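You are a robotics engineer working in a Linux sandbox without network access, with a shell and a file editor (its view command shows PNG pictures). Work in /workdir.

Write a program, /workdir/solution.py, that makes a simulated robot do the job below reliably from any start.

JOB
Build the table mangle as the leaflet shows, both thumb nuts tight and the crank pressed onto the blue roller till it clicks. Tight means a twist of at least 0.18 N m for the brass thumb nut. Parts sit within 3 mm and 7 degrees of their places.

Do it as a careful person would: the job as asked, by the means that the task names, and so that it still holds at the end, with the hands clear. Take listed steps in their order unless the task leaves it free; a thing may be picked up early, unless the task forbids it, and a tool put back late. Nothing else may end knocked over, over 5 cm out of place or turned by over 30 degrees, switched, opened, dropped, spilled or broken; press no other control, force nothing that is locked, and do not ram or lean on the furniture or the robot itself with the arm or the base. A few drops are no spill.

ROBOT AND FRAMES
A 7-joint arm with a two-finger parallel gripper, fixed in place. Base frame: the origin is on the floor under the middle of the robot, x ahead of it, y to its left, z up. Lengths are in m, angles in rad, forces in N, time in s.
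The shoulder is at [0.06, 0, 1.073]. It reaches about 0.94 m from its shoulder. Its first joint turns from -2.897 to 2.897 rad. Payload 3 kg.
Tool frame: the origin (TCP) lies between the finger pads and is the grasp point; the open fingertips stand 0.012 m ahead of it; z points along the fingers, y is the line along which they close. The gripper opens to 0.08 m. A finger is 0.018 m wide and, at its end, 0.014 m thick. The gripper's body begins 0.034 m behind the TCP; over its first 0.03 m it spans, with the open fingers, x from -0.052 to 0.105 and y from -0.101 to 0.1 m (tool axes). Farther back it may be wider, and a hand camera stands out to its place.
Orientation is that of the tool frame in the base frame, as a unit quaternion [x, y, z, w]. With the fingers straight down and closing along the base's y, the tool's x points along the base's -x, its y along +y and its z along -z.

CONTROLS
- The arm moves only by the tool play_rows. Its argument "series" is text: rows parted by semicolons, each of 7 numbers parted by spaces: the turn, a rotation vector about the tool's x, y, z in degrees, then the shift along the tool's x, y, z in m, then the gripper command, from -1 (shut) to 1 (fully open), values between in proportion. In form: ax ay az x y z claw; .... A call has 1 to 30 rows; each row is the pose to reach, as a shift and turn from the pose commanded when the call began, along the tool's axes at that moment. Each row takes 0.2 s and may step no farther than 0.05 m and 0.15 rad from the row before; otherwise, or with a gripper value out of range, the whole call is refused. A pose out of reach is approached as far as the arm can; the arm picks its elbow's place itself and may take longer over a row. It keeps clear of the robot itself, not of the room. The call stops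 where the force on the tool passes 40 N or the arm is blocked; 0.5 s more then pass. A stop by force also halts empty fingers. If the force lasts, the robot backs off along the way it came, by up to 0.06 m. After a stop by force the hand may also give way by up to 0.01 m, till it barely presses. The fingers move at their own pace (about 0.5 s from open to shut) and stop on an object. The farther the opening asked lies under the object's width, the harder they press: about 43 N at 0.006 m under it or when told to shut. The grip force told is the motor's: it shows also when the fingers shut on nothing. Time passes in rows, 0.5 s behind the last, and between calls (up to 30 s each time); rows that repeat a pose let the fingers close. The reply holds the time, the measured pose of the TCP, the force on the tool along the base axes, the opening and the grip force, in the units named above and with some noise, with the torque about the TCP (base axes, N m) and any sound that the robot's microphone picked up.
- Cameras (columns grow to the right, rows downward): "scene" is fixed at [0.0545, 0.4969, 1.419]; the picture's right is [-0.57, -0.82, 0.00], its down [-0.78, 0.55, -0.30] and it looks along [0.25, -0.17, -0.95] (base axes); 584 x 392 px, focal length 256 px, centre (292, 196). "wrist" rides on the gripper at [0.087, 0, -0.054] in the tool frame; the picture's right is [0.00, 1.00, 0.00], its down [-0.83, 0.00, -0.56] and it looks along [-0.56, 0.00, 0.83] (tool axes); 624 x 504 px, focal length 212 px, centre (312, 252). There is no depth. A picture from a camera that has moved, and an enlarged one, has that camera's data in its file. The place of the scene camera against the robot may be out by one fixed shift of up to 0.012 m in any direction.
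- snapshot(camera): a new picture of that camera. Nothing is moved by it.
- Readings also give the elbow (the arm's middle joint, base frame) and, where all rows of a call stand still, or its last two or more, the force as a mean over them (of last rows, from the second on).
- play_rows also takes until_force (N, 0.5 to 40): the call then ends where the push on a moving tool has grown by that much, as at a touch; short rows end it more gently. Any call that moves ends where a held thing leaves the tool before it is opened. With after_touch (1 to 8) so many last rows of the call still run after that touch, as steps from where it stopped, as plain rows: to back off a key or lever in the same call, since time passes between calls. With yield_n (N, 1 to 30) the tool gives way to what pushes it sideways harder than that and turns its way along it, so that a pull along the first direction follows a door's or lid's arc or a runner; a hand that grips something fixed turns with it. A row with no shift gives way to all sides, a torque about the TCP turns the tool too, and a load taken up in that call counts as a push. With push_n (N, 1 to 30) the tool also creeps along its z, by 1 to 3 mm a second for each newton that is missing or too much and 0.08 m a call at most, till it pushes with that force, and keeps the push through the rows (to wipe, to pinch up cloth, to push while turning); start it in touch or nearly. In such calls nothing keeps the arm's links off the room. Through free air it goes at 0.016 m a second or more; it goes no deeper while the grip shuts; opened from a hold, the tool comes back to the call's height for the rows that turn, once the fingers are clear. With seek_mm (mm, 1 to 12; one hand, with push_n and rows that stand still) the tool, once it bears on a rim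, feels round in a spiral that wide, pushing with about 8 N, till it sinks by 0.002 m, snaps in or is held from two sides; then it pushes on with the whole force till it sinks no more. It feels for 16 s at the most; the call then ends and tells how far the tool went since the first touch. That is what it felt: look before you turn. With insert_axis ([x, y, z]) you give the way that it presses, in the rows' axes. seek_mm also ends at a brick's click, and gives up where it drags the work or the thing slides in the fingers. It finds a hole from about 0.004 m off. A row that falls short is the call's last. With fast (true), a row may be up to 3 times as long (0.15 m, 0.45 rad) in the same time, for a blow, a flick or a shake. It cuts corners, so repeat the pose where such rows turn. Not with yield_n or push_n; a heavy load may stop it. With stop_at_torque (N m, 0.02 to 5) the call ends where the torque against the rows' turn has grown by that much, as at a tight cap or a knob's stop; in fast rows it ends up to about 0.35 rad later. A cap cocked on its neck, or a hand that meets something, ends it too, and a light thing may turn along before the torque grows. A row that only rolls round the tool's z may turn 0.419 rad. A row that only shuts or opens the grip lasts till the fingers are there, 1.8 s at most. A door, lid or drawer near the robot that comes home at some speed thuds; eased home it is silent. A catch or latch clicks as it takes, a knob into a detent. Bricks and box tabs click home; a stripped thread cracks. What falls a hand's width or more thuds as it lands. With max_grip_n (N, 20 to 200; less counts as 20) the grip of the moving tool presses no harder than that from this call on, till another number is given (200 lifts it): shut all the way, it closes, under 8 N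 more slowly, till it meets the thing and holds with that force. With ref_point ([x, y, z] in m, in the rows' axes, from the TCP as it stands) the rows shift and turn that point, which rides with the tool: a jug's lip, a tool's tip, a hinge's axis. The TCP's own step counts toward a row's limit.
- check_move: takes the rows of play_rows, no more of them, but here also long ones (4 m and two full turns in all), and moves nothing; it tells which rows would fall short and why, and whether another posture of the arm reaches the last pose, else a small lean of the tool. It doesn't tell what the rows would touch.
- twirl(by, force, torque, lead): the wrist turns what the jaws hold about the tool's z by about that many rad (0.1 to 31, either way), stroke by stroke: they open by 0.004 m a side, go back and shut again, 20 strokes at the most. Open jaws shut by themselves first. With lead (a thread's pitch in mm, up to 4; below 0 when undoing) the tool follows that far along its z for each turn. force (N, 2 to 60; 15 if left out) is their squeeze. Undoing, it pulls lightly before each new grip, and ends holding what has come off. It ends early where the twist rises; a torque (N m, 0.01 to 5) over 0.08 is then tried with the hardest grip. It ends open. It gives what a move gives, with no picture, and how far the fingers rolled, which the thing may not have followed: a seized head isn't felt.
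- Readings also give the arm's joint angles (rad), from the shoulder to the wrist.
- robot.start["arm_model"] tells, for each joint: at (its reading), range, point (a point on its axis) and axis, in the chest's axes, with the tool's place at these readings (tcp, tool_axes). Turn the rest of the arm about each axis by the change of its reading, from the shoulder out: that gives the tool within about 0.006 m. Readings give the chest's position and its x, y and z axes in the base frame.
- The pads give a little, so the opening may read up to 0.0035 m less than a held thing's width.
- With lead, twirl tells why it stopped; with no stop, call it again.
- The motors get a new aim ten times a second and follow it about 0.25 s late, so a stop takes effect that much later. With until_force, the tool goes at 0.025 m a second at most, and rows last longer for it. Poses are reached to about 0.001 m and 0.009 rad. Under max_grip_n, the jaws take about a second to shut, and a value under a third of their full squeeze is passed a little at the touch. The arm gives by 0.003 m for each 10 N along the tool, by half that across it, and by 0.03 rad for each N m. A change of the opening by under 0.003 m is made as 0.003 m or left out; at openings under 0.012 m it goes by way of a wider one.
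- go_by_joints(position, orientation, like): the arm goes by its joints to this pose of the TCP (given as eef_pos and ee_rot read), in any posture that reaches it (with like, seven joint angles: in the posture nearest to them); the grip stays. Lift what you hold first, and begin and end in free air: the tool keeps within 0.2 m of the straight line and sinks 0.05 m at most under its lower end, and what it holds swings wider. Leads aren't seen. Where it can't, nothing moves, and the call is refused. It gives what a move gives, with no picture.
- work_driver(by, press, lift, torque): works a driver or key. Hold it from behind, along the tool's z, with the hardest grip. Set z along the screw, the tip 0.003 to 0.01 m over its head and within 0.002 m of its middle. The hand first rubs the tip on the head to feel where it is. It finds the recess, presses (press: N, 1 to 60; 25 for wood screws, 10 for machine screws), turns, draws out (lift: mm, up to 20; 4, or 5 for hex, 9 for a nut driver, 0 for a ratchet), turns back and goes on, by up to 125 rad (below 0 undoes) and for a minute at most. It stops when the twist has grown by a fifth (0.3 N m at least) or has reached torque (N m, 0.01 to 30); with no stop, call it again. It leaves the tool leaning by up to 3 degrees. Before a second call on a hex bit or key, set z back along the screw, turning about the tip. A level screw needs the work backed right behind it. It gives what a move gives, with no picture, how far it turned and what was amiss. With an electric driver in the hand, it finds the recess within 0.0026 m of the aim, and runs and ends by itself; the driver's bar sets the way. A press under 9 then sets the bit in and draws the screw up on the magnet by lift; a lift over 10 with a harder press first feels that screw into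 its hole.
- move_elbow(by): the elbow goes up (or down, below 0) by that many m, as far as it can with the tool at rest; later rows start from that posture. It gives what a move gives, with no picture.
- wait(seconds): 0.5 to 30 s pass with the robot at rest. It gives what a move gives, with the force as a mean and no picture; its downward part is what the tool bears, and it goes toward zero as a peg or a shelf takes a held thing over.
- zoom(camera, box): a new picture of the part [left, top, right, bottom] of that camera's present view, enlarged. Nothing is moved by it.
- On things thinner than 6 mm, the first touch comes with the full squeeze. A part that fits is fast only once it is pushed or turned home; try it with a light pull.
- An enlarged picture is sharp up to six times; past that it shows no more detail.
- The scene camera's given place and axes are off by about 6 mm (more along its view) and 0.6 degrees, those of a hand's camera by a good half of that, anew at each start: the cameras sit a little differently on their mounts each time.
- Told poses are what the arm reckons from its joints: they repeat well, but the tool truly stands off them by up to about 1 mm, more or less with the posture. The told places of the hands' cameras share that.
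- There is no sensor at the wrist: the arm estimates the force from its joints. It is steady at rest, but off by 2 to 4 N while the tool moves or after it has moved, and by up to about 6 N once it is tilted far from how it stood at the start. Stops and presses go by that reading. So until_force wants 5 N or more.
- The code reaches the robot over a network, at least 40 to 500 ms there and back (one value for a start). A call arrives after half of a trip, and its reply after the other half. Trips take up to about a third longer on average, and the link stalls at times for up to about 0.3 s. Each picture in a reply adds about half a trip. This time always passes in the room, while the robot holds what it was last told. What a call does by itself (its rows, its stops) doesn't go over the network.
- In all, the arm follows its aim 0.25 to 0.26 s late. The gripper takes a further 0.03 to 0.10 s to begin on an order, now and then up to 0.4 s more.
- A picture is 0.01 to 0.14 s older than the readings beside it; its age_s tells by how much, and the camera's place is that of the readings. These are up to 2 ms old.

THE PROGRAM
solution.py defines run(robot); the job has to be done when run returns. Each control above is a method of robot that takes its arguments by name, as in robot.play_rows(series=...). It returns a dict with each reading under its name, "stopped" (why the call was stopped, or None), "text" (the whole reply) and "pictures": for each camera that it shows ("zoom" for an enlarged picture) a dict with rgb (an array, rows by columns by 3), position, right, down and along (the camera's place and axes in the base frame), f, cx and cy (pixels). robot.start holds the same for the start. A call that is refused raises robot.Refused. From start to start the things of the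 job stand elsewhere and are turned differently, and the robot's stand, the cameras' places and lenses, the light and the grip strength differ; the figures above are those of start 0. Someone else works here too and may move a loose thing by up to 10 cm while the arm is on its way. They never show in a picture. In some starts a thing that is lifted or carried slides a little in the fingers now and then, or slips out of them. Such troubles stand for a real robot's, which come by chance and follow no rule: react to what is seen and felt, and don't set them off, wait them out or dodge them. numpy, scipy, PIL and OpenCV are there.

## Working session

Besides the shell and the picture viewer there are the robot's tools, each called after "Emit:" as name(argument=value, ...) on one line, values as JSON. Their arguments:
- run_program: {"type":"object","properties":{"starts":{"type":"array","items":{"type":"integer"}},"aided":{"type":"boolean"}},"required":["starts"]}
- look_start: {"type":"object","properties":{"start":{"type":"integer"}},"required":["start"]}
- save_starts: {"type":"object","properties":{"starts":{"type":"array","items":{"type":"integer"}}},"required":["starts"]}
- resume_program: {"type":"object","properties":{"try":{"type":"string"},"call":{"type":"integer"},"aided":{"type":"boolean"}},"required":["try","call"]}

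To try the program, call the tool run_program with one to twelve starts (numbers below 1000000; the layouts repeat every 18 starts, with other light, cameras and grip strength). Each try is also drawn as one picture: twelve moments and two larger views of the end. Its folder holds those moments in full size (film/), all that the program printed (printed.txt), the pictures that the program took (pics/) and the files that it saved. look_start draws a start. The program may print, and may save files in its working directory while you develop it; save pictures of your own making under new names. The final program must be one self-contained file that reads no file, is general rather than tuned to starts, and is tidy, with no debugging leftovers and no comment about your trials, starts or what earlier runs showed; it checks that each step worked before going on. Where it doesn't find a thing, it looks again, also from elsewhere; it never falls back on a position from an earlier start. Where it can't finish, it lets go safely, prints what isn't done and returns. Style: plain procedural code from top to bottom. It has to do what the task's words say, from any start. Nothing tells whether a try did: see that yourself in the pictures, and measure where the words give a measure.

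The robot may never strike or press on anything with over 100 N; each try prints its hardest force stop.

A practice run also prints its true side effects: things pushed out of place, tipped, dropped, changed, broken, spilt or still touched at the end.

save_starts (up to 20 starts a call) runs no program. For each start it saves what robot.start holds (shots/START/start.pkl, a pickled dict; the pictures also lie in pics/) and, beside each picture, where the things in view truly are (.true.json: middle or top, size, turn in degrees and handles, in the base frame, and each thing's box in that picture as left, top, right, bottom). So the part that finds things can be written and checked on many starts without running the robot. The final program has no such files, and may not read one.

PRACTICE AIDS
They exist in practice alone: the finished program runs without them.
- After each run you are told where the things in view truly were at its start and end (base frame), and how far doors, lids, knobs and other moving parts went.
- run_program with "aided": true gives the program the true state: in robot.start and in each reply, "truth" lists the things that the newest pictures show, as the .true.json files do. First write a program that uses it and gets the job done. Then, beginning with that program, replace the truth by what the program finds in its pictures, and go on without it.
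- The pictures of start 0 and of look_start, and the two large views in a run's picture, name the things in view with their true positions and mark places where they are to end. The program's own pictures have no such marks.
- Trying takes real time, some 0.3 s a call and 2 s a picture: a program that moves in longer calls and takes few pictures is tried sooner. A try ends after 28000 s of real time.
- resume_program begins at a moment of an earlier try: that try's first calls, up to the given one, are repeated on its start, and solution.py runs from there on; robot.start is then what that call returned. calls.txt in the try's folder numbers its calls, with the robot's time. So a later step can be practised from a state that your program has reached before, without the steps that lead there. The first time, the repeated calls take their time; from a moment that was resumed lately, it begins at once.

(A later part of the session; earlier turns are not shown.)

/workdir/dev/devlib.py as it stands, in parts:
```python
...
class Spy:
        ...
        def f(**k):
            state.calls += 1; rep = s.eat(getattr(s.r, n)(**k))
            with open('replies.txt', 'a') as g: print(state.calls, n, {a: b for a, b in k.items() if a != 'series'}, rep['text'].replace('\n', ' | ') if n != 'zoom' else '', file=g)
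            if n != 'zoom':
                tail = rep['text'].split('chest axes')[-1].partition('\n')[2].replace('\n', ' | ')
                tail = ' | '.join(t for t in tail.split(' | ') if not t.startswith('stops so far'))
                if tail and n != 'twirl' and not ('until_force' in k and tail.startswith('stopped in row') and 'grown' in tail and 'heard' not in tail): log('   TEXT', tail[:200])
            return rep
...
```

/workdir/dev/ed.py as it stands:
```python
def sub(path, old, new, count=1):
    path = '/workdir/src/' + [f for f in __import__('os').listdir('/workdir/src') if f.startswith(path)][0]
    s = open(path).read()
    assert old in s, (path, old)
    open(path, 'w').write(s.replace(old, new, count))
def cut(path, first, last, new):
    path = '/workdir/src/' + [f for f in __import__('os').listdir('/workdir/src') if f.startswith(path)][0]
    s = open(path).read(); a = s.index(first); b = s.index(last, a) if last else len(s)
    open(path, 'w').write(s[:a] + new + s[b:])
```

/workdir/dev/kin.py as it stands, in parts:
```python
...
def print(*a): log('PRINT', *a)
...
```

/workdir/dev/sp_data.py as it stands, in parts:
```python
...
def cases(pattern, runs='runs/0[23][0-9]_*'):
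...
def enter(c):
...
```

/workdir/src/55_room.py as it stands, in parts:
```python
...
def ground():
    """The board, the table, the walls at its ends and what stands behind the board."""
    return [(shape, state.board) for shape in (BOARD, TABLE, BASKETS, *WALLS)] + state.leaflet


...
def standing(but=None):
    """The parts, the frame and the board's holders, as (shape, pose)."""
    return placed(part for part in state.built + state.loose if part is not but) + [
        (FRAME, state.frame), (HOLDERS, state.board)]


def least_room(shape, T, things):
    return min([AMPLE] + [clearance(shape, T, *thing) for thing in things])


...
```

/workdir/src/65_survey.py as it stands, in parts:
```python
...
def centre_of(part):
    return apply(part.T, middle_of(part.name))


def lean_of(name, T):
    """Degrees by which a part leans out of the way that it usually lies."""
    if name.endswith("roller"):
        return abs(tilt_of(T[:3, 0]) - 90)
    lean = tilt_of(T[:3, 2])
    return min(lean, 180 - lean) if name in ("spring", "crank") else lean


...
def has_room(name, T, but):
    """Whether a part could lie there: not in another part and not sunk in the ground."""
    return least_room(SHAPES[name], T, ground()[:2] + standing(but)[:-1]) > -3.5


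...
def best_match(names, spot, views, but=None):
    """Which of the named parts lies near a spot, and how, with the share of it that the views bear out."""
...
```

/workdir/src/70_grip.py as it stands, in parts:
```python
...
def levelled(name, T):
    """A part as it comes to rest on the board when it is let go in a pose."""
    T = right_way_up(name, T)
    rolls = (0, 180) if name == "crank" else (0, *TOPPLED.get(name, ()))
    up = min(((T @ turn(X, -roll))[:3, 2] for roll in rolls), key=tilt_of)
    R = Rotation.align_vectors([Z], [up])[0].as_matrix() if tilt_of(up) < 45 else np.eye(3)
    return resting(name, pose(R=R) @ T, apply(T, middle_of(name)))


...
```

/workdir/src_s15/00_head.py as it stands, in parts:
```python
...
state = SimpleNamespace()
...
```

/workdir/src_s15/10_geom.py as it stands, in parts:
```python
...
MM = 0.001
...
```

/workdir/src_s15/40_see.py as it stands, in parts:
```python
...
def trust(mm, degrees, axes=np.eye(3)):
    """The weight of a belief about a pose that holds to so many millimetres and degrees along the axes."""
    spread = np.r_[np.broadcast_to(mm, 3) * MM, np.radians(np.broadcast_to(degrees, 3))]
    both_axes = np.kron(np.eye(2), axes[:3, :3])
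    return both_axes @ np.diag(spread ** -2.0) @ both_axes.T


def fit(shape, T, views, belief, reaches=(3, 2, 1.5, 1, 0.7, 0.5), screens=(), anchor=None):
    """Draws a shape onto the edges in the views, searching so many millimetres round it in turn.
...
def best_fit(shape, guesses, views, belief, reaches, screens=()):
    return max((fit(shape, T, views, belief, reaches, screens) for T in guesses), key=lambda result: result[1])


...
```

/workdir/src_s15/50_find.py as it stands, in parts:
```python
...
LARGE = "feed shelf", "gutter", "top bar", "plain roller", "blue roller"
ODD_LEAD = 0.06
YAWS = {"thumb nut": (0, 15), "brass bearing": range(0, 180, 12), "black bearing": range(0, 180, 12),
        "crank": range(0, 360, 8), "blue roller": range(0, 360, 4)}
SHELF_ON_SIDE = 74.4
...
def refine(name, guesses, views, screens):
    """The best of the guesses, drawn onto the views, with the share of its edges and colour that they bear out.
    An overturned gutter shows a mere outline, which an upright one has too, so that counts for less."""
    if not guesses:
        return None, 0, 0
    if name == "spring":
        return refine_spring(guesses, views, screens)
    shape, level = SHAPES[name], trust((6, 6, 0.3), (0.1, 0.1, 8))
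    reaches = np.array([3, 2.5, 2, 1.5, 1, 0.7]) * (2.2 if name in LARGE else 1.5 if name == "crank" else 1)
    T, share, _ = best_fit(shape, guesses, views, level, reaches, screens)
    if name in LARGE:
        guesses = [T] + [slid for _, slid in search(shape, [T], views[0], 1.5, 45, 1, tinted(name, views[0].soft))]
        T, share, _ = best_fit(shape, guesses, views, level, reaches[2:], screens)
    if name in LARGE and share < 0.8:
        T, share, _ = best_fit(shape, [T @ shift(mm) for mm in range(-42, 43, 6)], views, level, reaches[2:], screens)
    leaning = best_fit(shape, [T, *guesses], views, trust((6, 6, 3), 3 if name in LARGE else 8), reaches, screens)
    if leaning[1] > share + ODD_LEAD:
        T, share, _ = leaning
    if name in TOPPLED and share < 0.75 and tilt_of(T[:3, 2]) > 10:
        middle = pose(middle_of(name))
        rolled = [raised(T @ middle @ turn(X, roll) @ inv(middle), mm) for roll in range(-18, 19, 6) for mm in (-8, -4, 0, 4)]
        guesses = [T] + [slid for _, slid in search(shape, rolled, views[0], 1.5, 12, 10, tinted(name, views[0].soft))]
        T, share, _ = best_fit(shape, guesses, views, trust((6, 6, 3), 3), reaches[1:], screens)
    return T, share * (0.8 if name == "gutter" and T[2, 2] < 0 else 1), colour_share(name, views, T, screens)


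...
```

```bash
cd /workdir; python - <<'E'
exec(open('dev/ed.py').read())
sub('50','''    leaning = best_fit(shape, [T, *guesses], views, trust((6, 6, 3), 3 if name in LARGE else 8), reaches, screens)
    if leaning[1] > share + ODD_LEAD:
        T, share, _ = leaning
''','''    free = trust((6, 6, 3), 3 if name in LARGE else 8)
    leaning = [fit(shape, guess, views, free, reaches, screens) for guess in (T, *guesses)]
    T, share, _ = max([(T, share, None)] + [found for found in leaning if found[1] > share + ODD_LEAD
                                            and least_room(shape, found[0], ground()[:2]) > -SUNK], key=lambda f: f[1])
''')
sub('50','ODD_LEAD = 0.06\n','ODD_LEAD = 0.06\nSUNK = 3.5\n')
sub('65','standing(but)[:-1]) > -3.5','standing(but)[:-1]) > -SUNK')
sub('50','''    rolls = (0, 180) if name == "crank" else''','''    rolls = (0, 180) if name in ("crank", "thumb nut") else''')
E
cat > dev/nu1.py <<'E'
exec(open('/workdir/dev/sp_data.py').read())
def log(*a): LOG.append(' '.join(map(str,a)))
cs=[c for c in cases('truth thumb nut T180','runs/051_start138')]
print(len(cs))
for c in cs[:8]:
    views=enter(c); LOG=[]; state.surveys=2; state.loose=[p for p in state.loose if p.name!='thumb nut']
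    m,s=best_match(['thumb nut'],c.spot,views)
    print(c.call,'%.2f'%s,m and ((centre_of(m)-c.truth)/MM,lean_of(m.name,m.T)),LOG)
E
python dev/nu1.py
```

```text
34
500 0.50 None ['   thumb nut False e0.33 c1.00 lean 180 True', '   thumb nut True e0.79 c1.00 lean 0 False']
535 0.50 None ['   thumb nut False e0.33 c1.00 lean 0 True', '   thumb nut True e0.62 c1.00 lean 6 False']
563 0.50 None ['   thumb nut False e0.35 c1.00 lean 0 True', '   thumb nut True e0.80 c1.00 lean 1 False']
591 0.66 (array([ 0.54, -0.19,  0.37]), np.float64(179.98923815584297)) ['   thumb nut False e0.66 c1.00 lean 180 True', '   thumb nut True e0.75 c1.00 lean 0 False']
622 0.51 (array([ 0.77, -1.21,  1.04]), np.float64(31.500522487542554)) ['   thumb nut False e0.37 c1.00 lean 5 True', '   thumb nut True e0.51 c1.00 lean 32 True']
649 0.50 None ['   thumb nut False e0.32 c1.00 lean 180 True', '   thumb nut True e0.78 c1.00 lean 0 False']
681 0.50 None ['   thumb nut False e0.32 c1.00 lean 0 True', '   thumb nut True e0.78 c1.00 lean 0 False']
710 0.52 (array([ 0.81, -0.78,  0.39]), np.float64(32.95512743455589)) ['   thumb nut False e0.33 c1.00 lean 0 True', '   thumb nut True e0.52 c1.00 lean 33 True']
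```

```bash
cd /workdir && wc -l src/*.py && cat dev/nu1.py && cat src/50_find.py
```

```text
    26 src/00_head.py
   178 src/10_geom.py
   116 src/15_parts.py
    79 src/20_kin.py
   128 src/30_move.py
   169 src/40_see.py
    69 src/45_frame.py
   262 src/50_find.py
   209 src/55_room.py
   123 src/60_look.py
   210 src/65_survey.py
   390 src/70_grip.py
   438 src/80_build.py
  2397 total
exec(open('/workdir/dev/sp_data.py').read())
def log(*a): LOG.append(' '.join(map(str,a)))
cs=[c for c in cases('truth thumb nut T180','runs/051_start138')]
print(len(cs))
for c in cs[:8]:
    views=enter(c); LOG=[]; state.surveys=2; state.loose=[p for p in state.loose if p.name!='thumb nut']
    m,s=best_match(['thumb nut'],c.spot,views)
    print(c.call,'%.2f'%s,m and ((centre_of(m)-c.truth)/MM,lean_of(m.name,m.T)),LOG)

# ---------------------------------------------------------------- finding the loose parts

SMALL = "brass bearing", "black bearing", "thumb nut", "spring"
LARGE = "feed shelf", "gutter", "top bar", "plain roller", "blue roller"
ODD_LEAD = 0.06
SUNK = 3.5
YAWS = {"thumb nut": (0, 15), "brass bearing": range(0, 180, 12), "black bearing": range(0, 180, 12),
        "crank": range(0, 360, 8), "blue roller": range(0, 360, 4)}
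SHELF_ON_SIDE = 74.4
TOPPLED = {"feed shelf": (SHELF_ON_SIDE, -SHELF_ON_SIDE, 180), "top bar": (141, -141, 180), "gutter": (180,)}


def on_board(points):
    """Points in millimetres on the work board, counted from where the frame stood at first."""
    return apply(inv(state.board), points) / MM


def middle_of(name):
    return SHAPES[name]["span"].mean(0)


def within(points, T, span):
    flat = apply(inv(T), points)[..., :2] / MM
    return ((flat > span[:, 0]) & (flat < span[:, 1])).all(-1)


def ground_at(points, doubt=0):
    """The height of the table, the board or the frame's base under the points, or within doubt millimetres of them."""
    on_base = within(points, state.frame, BASE_SPAN + [-doubt, doubt])
    on_wood = within(points, state.board, BOARD_SPAN + [-2 * doubt, 2 * doubt])
    return state.board[2, 3] + (BASE_HEIGHT * on_base - BOARD_HEIGHT * ~on_wood) * MM


def resting(name, T, spot):
    """The part, turned like T, let down with its middle over a spot."""
    T = pose(spot - T[:3, :3] @ middle_of(name), T[:3, :3])
    corners = apply(T, SHAPES[name]["corners"])
    return pose([0, 0, (ground_at(corners) - corners[:, 2]).max()]) @ T


def usual_turns(name):
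    """The turns in which a part lies flat; on a second search also those in which it lies when it has toppled."""
    if name == "spring":
        return [np.eye(4)] + [turn(Z, yaw) @ turn(Y, 90) for yaw in range(0, 180, 10)]
    rolls = (0, 180) if name in ("crank", "thumb nut") else (0, *TOPPLED.get(name, ())) if state.surveys > 1 else (0,)
    return [turn(Z, yaw) @ turn(X, roll) for roll in rolls for yaw in YAWS.get(name, range(0, 180, 4))]


def all_turns(name):
    """Turns that cover every way in which a part can lie; a long one does not stand on end."""
    if name.endswith("roller"):
        return [T @ turn(Y, pitch) for T in usual_turns(name) for pitch in (-16, -8, 0, 8, 16)]
    if name in LARGE:
        return [turn(Z, yaw) @ turn(Y, pitch) @ turn(X, roll) for yaw in range(0, 360, 6)
                for pitch in (-18, -8, 0, 8, 18) for roll in range(0, 31 if name == "gutter" else 181, 15)]
    ups = [turn(Y, np.degrees(np.arccos(1 - 2 * k / 170))) @ turn(Z, 137.508 * k) for k in np.arange(170) + 0.5]
    if name in ("thumb nut", "spring"):
        return [inv(up) for up in ups if name != "spring" or up[2, 2] > -0.1]
    return [turn(Z, yaw) @ up for up in ups if up[2, 1] >= 0 or name == "crank" for yaw in range(0, 360, 15)]


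def board_colour(view):
    pixels = project(view, apply(state.board, box(range(-390, 460, 15), range(-265, -60, 15), (0,)) * MM))
    return np.median(sample(view.soft, pixels[inside(view, pixels)][None])[0], axis=0)


def tinted(name, pixels):
    """Which pixels have the part's colour, going by the board's grey. A bright light washes yellow out to white."""
    r, g, b = np.moveaxis(pixels / state.grey, -1, 0)
    warm, light = (r - b) / (r + b + 0.3), (r + g + b) / 3
    red = (r > 1.5 * g) & (np.abs(g - b) < 0.35 * (r - g))
    washed_out = (pixels[..., 0] > 243) & (pixels[..., 1] > 230)
    grey, yellow = np.abs(warm) < 0.13, ((warm > 0.13) | (warm > 0.03) & (light > 1.6) | washed_out) & ~red
    black = grey & (light < 0.9)
    return {"gutter": grey, "spring": grey & (light > 0.3), "top bar": red, "blue roller": warm < -0.13, "black bearing": black,
            "crank": yellow | black}.get(name, yellow)


def colour_share(name, views, T, screens):
    """How much of the part, so far as it shows, has its colour."""
    points, hits = apply(T, SHAPES[name]["filling"]), [np.zeros(3)]
    for view in views:
        pixels = project(view, points)
        shows = inside(view, pixels) & ~hidden(points, view.camera[:3, 3], [*view.screens, *screens])
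        hits.append(tinted(name, sample(view.soft, pixels[None])[0, shows]))
    return min(1, np.concatenate(hits).mean() / 0.8)


def widened(mask, pixels):
    size = 2 * int(round(pixels)) + 1
    return cv2.dilate(mask.astype(np.uint8), cv2.getStructuringElement(cv2.MORPH_ELLIPSE, (size, size))) > 0


def scale_of(view):
    """Pixels for each millimetre on the board."""
    return view.f * MM / (view.camera[2, 3] - state.board[2, 3])


def board_places(view):
    """For each pixel, the x and y at which it shows the board."""
    pixels = np.dstack(np.meshgrid(*map(np.arange, view.rgb.shape[1::-1]))) + 0.5
    return on_board(rays_to_height(view, pixels, state.board[2, 3]))[..., :2]


def standing_out(view):
    """The pixels that are unlike what lies along the board from them, and also unlike what lies across it."""
    corner = np.array([-560, -340, 0])
    grid = corner + 2 * np.dstack(np.meshgrid(np.arange(570), np.arange(250), [0]))
    flat = np.log(sample(view.soft, project(view, apply(state.board, grid * MM))) + 25)
    unlike = [np.linalg.norm(flat - median_filter(flat, size), axis=2) for size in ((1, 61, 1), (61, 1, 1))]
    return sample(np.minimum(*unlike), (board_places(view) - corner[:2]) / 2 + 0.5) > 0.3


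def stray_pixels(view, things):
    """The pixels of the work area that stand out or show a sharp edge, and that no known thing accounts for."""
    x, y = np.moveaxis(board_places(view), -1, 0)
    inward = np.minimum(np.minimum(x - BOARD_SPAN[0, 0], BOARD_SPAN[0, 1] - x),
                        np.minimum(y - BOARD_SPAN[1, 0], BOARD_SPAN[1, 1] - y))
    known = np.zeros(x.shape, bool)
    above_base = {"solids": FRAME["solids"][1:]}
    for shape, T in [(above_base, state.frame), (HOLDERS, state.board), (BASKETS, state.board), *state.leaflet,
                     *view.screens, *things]:
        known |= silhouette(view, shape, T) > 0
    columns, rows = edge_points(FRAME, state.frame, view, ())[1].astype(int).T
    known[rows, columns] = True
    detail = np.linalg.norm(view.soft - cv2.GaussianBlur(view.soft, (0, 0), 1.2), axis=2)
    sharp = (detail > 0.06 * (view.soft.mean(2) + 25)) & (np.abs(inward - 2) > 10) & (y > -300)
    shaded = widened(known | silhouette(view, FRAME, state.frame), 9 * scale_of(view))
    work_area = (np.abs(x - 10) < 550) & (y > -312) & (y < 130)
    return work_area & (sharp & ~widened(known, 3.5 * scale_of(view)) | view.odd & ~shaded)


def over_board(view, mask):
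    """The pixels of a mask as points just over the board."""
    return rays_to_height(view, np.argwhere(mask)[:, ::-1] + 0.5, state.board[2, 3] + 8 * MM)


def coils_in(view):
    """The view with nothing left in it but the patches that are finely striped all over, as a spring is."""
    if "coils" not in vars(view):
        mm = scale_of(view)
        fine = cv2.GaussianBlur(view.rgb.mean(2), (0, 0), max(0.6, 0.25 * mm))
        coarse = cv2.GaussianBlur(fine, (0, 0), max(1.8, 0.75 * mm))
        striped = widened(np.abs(fine - coarse) > 0.045 * (coarse + 25), mm)
        patches = np.float32(widened(~widened(~striped, 5 * mm), 4 * mm)[..., None] * state.grey)
        view.coils = SimpleNamespace(**{**vars(view), "rgb": patches, "soft": cv2.GaussianBlur(patches, (0, 0), 1)})
    return view.coils


def coil_match(T, view, taken):
    """How well a spring's outline and the striped patch round it cover one another, but for the pixels taken."""
    outline = silhouette(view, COIL_OUTLINE, T) > 0
    near = cv2.distanceTransform(np.uint8(~outline), cv2.DIST_L2, 3) < 5 * scale_of(view)
    patch = view.rgb.any(2) & near & (outline | ~taken)
    return (outline & patch).sum() / max(1, (outline | patch).sum())


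def refine_spring(guesses, views, screens):
    """A spring's coils offer edges everywhere, so it is fitted to its striped patch."""
    views = [coils_in(view) for view in views]
    taken = [widened(sum(silhouette(view, *screen) for screen in screens), scale_of(view)) for view in views]
    fits = [fit(COIL_OUTLINE, T, views, trust((6, 6, 0.03), (0.02, 0.02, 8)), (4, 3, 3, 3), screens)[0] for T in guesses]
    shares = [np.mean([coil_match(T, *seen) for seen in zip(views, taken)]) for T in fits]
    return fits[np.argmax(shares)], np.interp(max(shares), (0.35, 0.95), (0, 1)), 1


def refine(name, guesses, views, screens):
    """The best of the guesses, drawn onto the views, with the share of its edges and colour that they bear out.
    An overturned gutter shows a mere outline, which an upright one has too, so that counts for less."""
    if not guesses:
        return None, 0, 0
    if name == "spring":
        return refine_spring(guesses, views, screens)
    shape, level = SHAPES[name], trust((6, 6, 0.3), (0.1, 0.1, 8))
    reaches = np.array([3, 2.5, 2, 1.5, 1, 0.7]) * (2.2 if name in LARGE else 1.5 if name == "crank" else 1)
    T, share, _ = best_fit(shape, guesses, views, level, reaches, screens)
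    if name in LARGE:
        guesses = [T] + [slid for _, slid in search(shape, [T], views[0], 1.5, 45, 1, tinted(name, views[0].soft))]
        T, share, _ = best_fit(shape, guesses, views, level, reaches[2:], screens)
    if name in LARGE and share < 0.8:
        T, share, _ = best_fit(shape, [T @ shift(mm) for mm in range(-42, 43, 6)], views, level, reaches[2:], screens)
    free = trust((6, 6, 3), 3 if name in LARGE else 8)
    leaning = [fit(shape, guess, views, free, reaches, screens) for guess in (T, *guesses)]
    T, share, _ = max([(T, share, None)] + [found for found in leaning if found[1] > share + ODD_LEAD
                                            and least_room(shape, found[0], ground()[:2]) > -SUNK], key=lambda f: f[1])
    if name in TOPPLED and share < 0.75 and tilt_of(T[:3, 2]) > 10:
        middle = pose(middle_of(name))
        rolled = [raised(T @ middle @ turn(X, roll) @ inv(middle), mm) for roll in range(-18, 19, 6) for mm in (-8, -4, 0, 4)]
        guesses = [T] + [slid for _, slid in search(shape, rolled, views[0], 1.5, 12, 10, tinted(name, views[0].soft))]
        T, share, _ = best_fit(shape, guesses, views, trust((6, 6, 3), 3), reaches[1:], screens)
    return T, share * (0.8 if name == "gutter" and T[2, 2] < 0 else 1), colour_share(name, views, T, screens)


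def guess_near(name, turns, spot, window, view, keep, lift=0):
    guesses = [raised(resting(name, T, spot), lift) for T in turns]
    shape, view = (COIL_OUTLINE, coils_in(view)) if name == "spring" else (SHAPES[name], view)
    return search(shape, guesses, view, 1 if name in SMALL else 2, window, keep, tinted(name, view.soft))


def large_parts(views, names, things):
    """The best match in the views for each of the named large parts, if it is good enough."""
    hunches = {name: [] for name in names}
    for view in views:
        points = over_board(view, stray_pixels(view, things))
        cells, counts = np.unique(np.round(points[:, :2] / 0.09), axis=0, return_counts=True)
        for x, y in cells[counts > 25 * scale_of(view) ** 2] * 0.09:
            for name in names:
                found = guess_near(name, usual_turns(name), np.array([x, y, state.board[2, 3]]), 50, view, 2)
                hunches[name] += [(score, T, view) for score, T in found]
    matches = []
    for name in names:
        for _, T, view in sorted(hunches[name], key=lambda hunch: -hunch[0])[:8]:
            spot = apply(T, middle_of(name))
            others = [other for other in views if other is not view and inside(other, project(other, spot), 30)]
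            T, edges, colour = refine(name, [T], [view] + others, things)
            shown = max(inside(v, project(v, apply(T, SHAPES[name]["p"]))).mean() for v in views)
            matches.append((edges * colour * shown, name, T))
    found = {}
    for score, name, T in sorted(matches, key=lambda match: -match[0]):
        others = [(FRAME, state.frame), *things, *placed(found.values())]
        if score > 0.4 and name not in found and least_room(SHAPES[name], T, others) > -4:
            log('   large %s %.2f' % (name, score), on_board(apply(T, middle_of(name))).round())  # dev
            found[name] = Part(name, T)
    return list(found.values())


def spot_of(view, mask):
    """Where a patch of pixels lies, its length and how much of it has the colour of each kind of part."""
    (x, y), sides, _ = cv2.minAreaRect(np.float32(over_board(view, mask)[:, :2] / MM))
    place = np.array([x * MM, y * MM, ground_at(np.array([x * MM, y * MM, 0])) + 8 * MM])
    return SimpleNamespace(place=place, length=max(sides), breadth=min(sides), area=mask.sum() / scale_of(view) ** 2,
                           tints={name: tinted(name, view.soft[mask]).mean() for name in SHAPES})


def pieces_of(view, mask):
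    """A patch of pixels, and where it is long enough for several small parts, also its pieces."""
    whole = spot_of(view, mask)
    count = min(4, int(whole.length / 25))
    if count < 2:
        return [whole]
    labels = np.full(mask.shape, -1)
    labels[mask] = kmeans2(over_board(view, mask), count, minit="++", seed=0)[1]
    pieces = [spot_of(view, labels == k) for k in np.unique(labels[mask])]
    for piece in pieces:
        piece.area /= 2
    return [whole] + pieces


def stray_spots(views, things):
    """The spots where something lies that is not among the known things; the plainest and those by the board first."""
    found = []
    for view in views:
        stray = stray_pixels(view, things)
        count, labels = cv2.connectedComponents(widened(stray, 4.5 * scale_of(view)).astype(np.uint8))
        patches = (stray & (labels == k) for k in range(1, count))
        found += [spot for mask in patches if mask.sum() > 20 * scale_of(view) ** 2 for spot in pieces_of(view, mask)]
    spots = []
    for spot in sorted(found, key=lambda spot: -spot.area):
        if spot.breadth > 7 and all(np.linalg.norm(spot.place - other.place) > 16 * MM for other in spots):
            spots.append(spot)
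    return sorted(spots, key=lambda spot: not within(spot.place, state.board, BOARD_SPAN + [[-40, 40], [-40, 10]]))
```

```bash
cd /workdir && cat src/65_survey.py
```

```text
# ---------------------------------------------------------------- keeping track of the loose parts

def radius_of(name):
    return np.linalg.norm(np.diff(SHAPES[name]["span"], axis=0)) / 2 / MM


def centre_of(part):
    return apply(part.T, middle_of(part.name))


def lean_of(name, T):
    """Degrees by which a part leans out of the way that it usually lies."""
    if name.endswith("roller"):
        return abs(tilt_of(T[:3, 0]) - 90)
    lean = tilt_of(T[:3, 2])
    return min(lean, 180 - lean) if name in ("spring", "crank") else lean


def lies_flat(part):
    lean = lean_of(part.name, part.T)
    return lean < 10 or part.name == "spring" and lean > 88


def right_way_up(name, T):
    """A spring is the same from both ends."""
    return T @ shift(z=24) @ turn(X, 180) if name == "spring" and T[2, 2] < 0 else T


def missing():
    """The names of the parts whose whereabouts are not known."""
    names = [step.name for step in STEPS]
    for part in state.built + state.loose + [state.held] * bool(state.held):
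        names.remove(part.name)
    return names


def at_heights(name, T, view, heights):
    """Poses that look alike in a view: the part higher or lower on its line of sight."""
    ray = apply(T, middle_of(name)) - view.camera[:3, 3]
    return [pose(ray / ray[2] * mm * MM) @ T for mm in heights]


def has_room(name, T, but):
    """Whether a part could lie there: not in another part and not sunk in the ground."""
    return least_room(SHAPES[name], T, ground()[:2] + standing(but)[:-1]) > -SUNK


def plausible(part, views, but):
    """Whether a match shows in the views and could lie there. Where it was expected it may well sit on a pin."""
    expected = but and max(distance(part.T, but.T)) < 5
    shows = max(in_sight(some_points(part), view.tool, but) for view in views) > 0.5
    return shows and (expected or has_room(part.name, part.T, but))


def usual_guesses(name, spot, window, view):
    """Poses of a part that lies as it is wont to; a spring is tried a step lower and higher too."""
    heights = (0, -BOARD_HEIGHT, BOARD_HEIGHT) if name == "spring" else (0,)
    return [T for _, guess in guess_near(name, usual_turns(name), spot, window, view, 4)
            for T in at_heights(name, guess, view, heights)]


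def odd_guesses(name, spot, window, views, but):
    """Poses of a part that has tumbled, or leans on something."""
    guesses = []
    for view, lift in product(views, (-BASE_HEIGHT, 0, BASE_HEIGHT) if name in LARGE else (0,)):
        hits = [T for _, T in guess_near(name, all_turns(name), spot, window, view, 80, lift)]
        if name not in (*LARGE, "spring"):
            fits = [fit(SHAPES[name], T, [view], trust((6, 6, 3), 8), (3, 2.5, 2, 1.5, 1)) for T in hits]
            hits = [T for T, _, _ in sorted(fits, key=lambda result: -result[1])]
        free = ([T for T in at_heights(name, hit, view, (0, -4, 4, -8, 8)) if has_room(name, T, but)] for hit in hits)
        guesses += chain(*islice(filter(None, free), 5))
    return guesses


def best_match(names, spot, views, but=None):
    """Which of the named parts lies near a spot, and how, with the share of it that the views bear out."""
    best, most = None, 0.5
    for odd, name in product((False, True), names):
        window = 16 if but or name in SMALL else 40
        if not odd:
            guesses = usual_guesses(name, spot, window, views[0]) + ([but.T] if but else [])
        elif most < (0.78 if name in SMALL else 0.62) or not lies_flat(best):
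            guesses = odd_guesses(name, spot, window, views, but)
        else:
            continue
        T, edges, colour = refine(name, guesses, views, standing(but))
        if T is not None: log('   %s %s e%.2f c%.2f lean %.0f' % (name, odd, edges, colour, lean_of(name, T)), plausible(Part(name, T), views, but))  # dev
        lead = ODD_LEAD * (2 if name == "spring" else 1) if odd and best and lies_flat(best) else 0
        if edges * colour > most + lead and plausible(Part(name, T), views, but):
            best, most = Part(name, right_way_up(name, T)), edges * colour
    seen_log(best, most, spot, views)  # dev
    return best, most


def locate(part):
    """Measures how a loose part lies, from a second side if need be. Tells whether it is there, or else forgets it."""
    views = [None]
    for _ in range(2):
        if not (views := look_at(centre_of(part), radius_of(part.name) + 10, part, views[0])):
            break
        match, score = best_match([part.name], centre_of(part), views, part)
        if score > 0.58:
            part.T = match.T
            return True
    state.loose.remove(part)
    return False


def frame_in(views, reaches, belief=trust((6, 6, 0.7), (0.1, 0.1, 3))):
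    """The frame's pose as the views show it, and the share of its edges that they bear out."""
    return fit(FRAME, state.frame, views, belief, reaches, placed(state.built + state.loose))[:2]


def follow_frame():
    """The frame stands loose on the board. Looks at the whole of it; if it has slid, so has all that is in it."""
    tools = [state.frame @ turn(Z, yaw) @ shift(15, 0, 290) @ pointing_down(0) for yaw in (-90, -150, -30, 90)]
    tool = next((tool for tool in tools if in_reach(tool)), tools[0])
    belief, screens = trust((20, 20, 0.5), (0.05, 0.05, 8)), placed(state.built + state.loose)
    if state.held:
        screens.append((SHAPES[state.held.name], tool @ state.held.T))
        eye = (tool @ CAMERA)[:3, 3]
        if len(seen_edges(FRAME, state.frame, eye, screens[-1:])) < 0.6 * len(seen_edges(FRAME, state.frame, eye)):
            return
    travel(tool)
    for margin in 12, 120:
        view = photo(apply(state.frame, FRAME["corners"]), margin)
        guesses = [state.frame @ turn(Z, yaw) for yaw in range(-margin // 4, margin // 4 + 1, 3)]
        guesses = [state.frame] + [T for _, T in search(ROUGH_FRAME, guesses, view, 2, margin, 3)]
        T, share, _ = best_fit(FRAME, guesses, [view], belief, (6, 4, 3, 2, 1.5, 1), screens)
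        log('whole frame %.2f' % share, g6(inv(state.frame) @ T, np.eye(4))); show(view, FRAME, T)  # dev
        if share > 0.5:
            break
    else:
        raise Trouble("the mangle's frame does not show where it stood")
    slid = at_height(pose(T[:3, 3]) @ turn(Z, heading(T[:, 0])), state.frame[2, 3]) @ inv(state.frame)
    ends = apply(state.frame, box((-UPRIGHT_X, UPRIGHT_X), (0,), (0,)) * MM)
    if np.abs(apply(slid, ends) - ends).max() > 1.5 * MM:
        log('FRAME MOVED %.2f' % share, g6(inv(state.board) @ slid @ state.frame, np.eye(4)))  # dev
        state.frame = slid @ state.frame
        for part in state.built:
            part.T = slid @ part.T


def still_there(part, views):
    views = sorted(views, key=lambda view: np.linalg.norm(project(view, centre_of(part)) - WRIST_SIZE / 2))[:1]
    T, edges, colour = refine(part.name, [part.T], views, standing(part))
    log('   still', part.name, '%.2f %.2f' % (edges, colour), '%.1f' % distance(T, part.T)[0])  # dev
    return edges * min(colour / 0.75, 1) > 0.4 and distance(T, part.T)[0] < 7


def look_into(spot, wanted):
    """Goes close to a spot, to see whether one of the wanted parts lies there."""
    names = [name for name in dict.fromkeys(wanted) if spot.tints[name] > (0.15 if name == "black bearing" else 0.24)]
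    large = [name for name in names if name in LARGE and spot.length > 60]
    small = [name for name in names if name not in LARGE]
    log('spot', on_board(spot.place).round(), 'len %.0f area %.0f' % (spot.length, spot.area), large, small)  # dev
    for names, radius in (large, 135), (small, 70 if "crank" in small else 36):
        views = names and look_at(spot.place, radius)
        match, score = best_match(names, spot.place, views) if views else (None, 0)
        if match:
            return match, score
    return None, 0


def look_under(shelf, wanted):
    """Looks in from the side under the feed shelf, which can hide a small part."""
    names = [name for name in dict.fromkeys(wanted) if name in SMALL]
    views = names and look_at(apply(shelf.T, 8 * MM * Z), 55)
    places = apply(shelf.T, box((-36, -12, 12, 36), (-12, 12), (8,)) * MM) if views else ()
    return max([(None, 0)] + [best_match(names, place, views) for place in places], key=lambda match: match[1])


def survey():
    """Looks over the whole board for the missing parts, each time from a little elsewhere,
    and goes close to whatever lies there unexplained."""
    state.opening = FULL_OPENING
    views = survey_views((0, -70, 70)[state.surveys % 3])
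    state.surveys += 1
    state.grey = np.median([board_colour(view) for view in views], axis=0)
    keep_views(views, 'wide')  # dev
    frame, share = frame_in(views[1:2], (9, 7, 5, 4, 3, 3))
    log('frame in survey %.2f' % share, g6(frame, state.frame))  # dev
    if share < 0.4 or distance(frame, state.frame)[0] > 4:
        follow_frame()
    state.loose = [part for part in state.loose if still_there(part, views)]
    for part in large_parts(views, [name for name in missing() if name in LARGE], placed(state.built + state.loose)):
        state.loose.append(part)
        if state.surveys > 1:
            locate(part)
    log('survey, large done; missing', missing())  # dev
    tried, doubtful = [], []
    while missing() and len(tried) < 24:
        spot = next((spot for spot in stray_spots(views, placed(state.built + state.loose))
                     if all(np.linalg.norm(spot.place - place) > 10 * MM for place in tried)), None)
        if spot is None:
            break
        tried.append(spot.place)
        match, score = look_into(spot, missing())
        if match:
            (state.loose if score > 0.68 else doubtful).append(match)
    for shelf in [part for part in state.loose if part.name == "feed shelf"]:
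        match, score = look_under(shelf, missing())
        if match:
            doubtful.insert(0 if score > 0.68 else len(doubtful), match)
    for match in doubtful:
        if match.name in missing() and least_room(SHAPES[match.name], match.T, placed(state.loose)) > -3:
            state.loose.append(match)
    state.unfound = missing()
    log('survey done; missing', missing())  # dev
```

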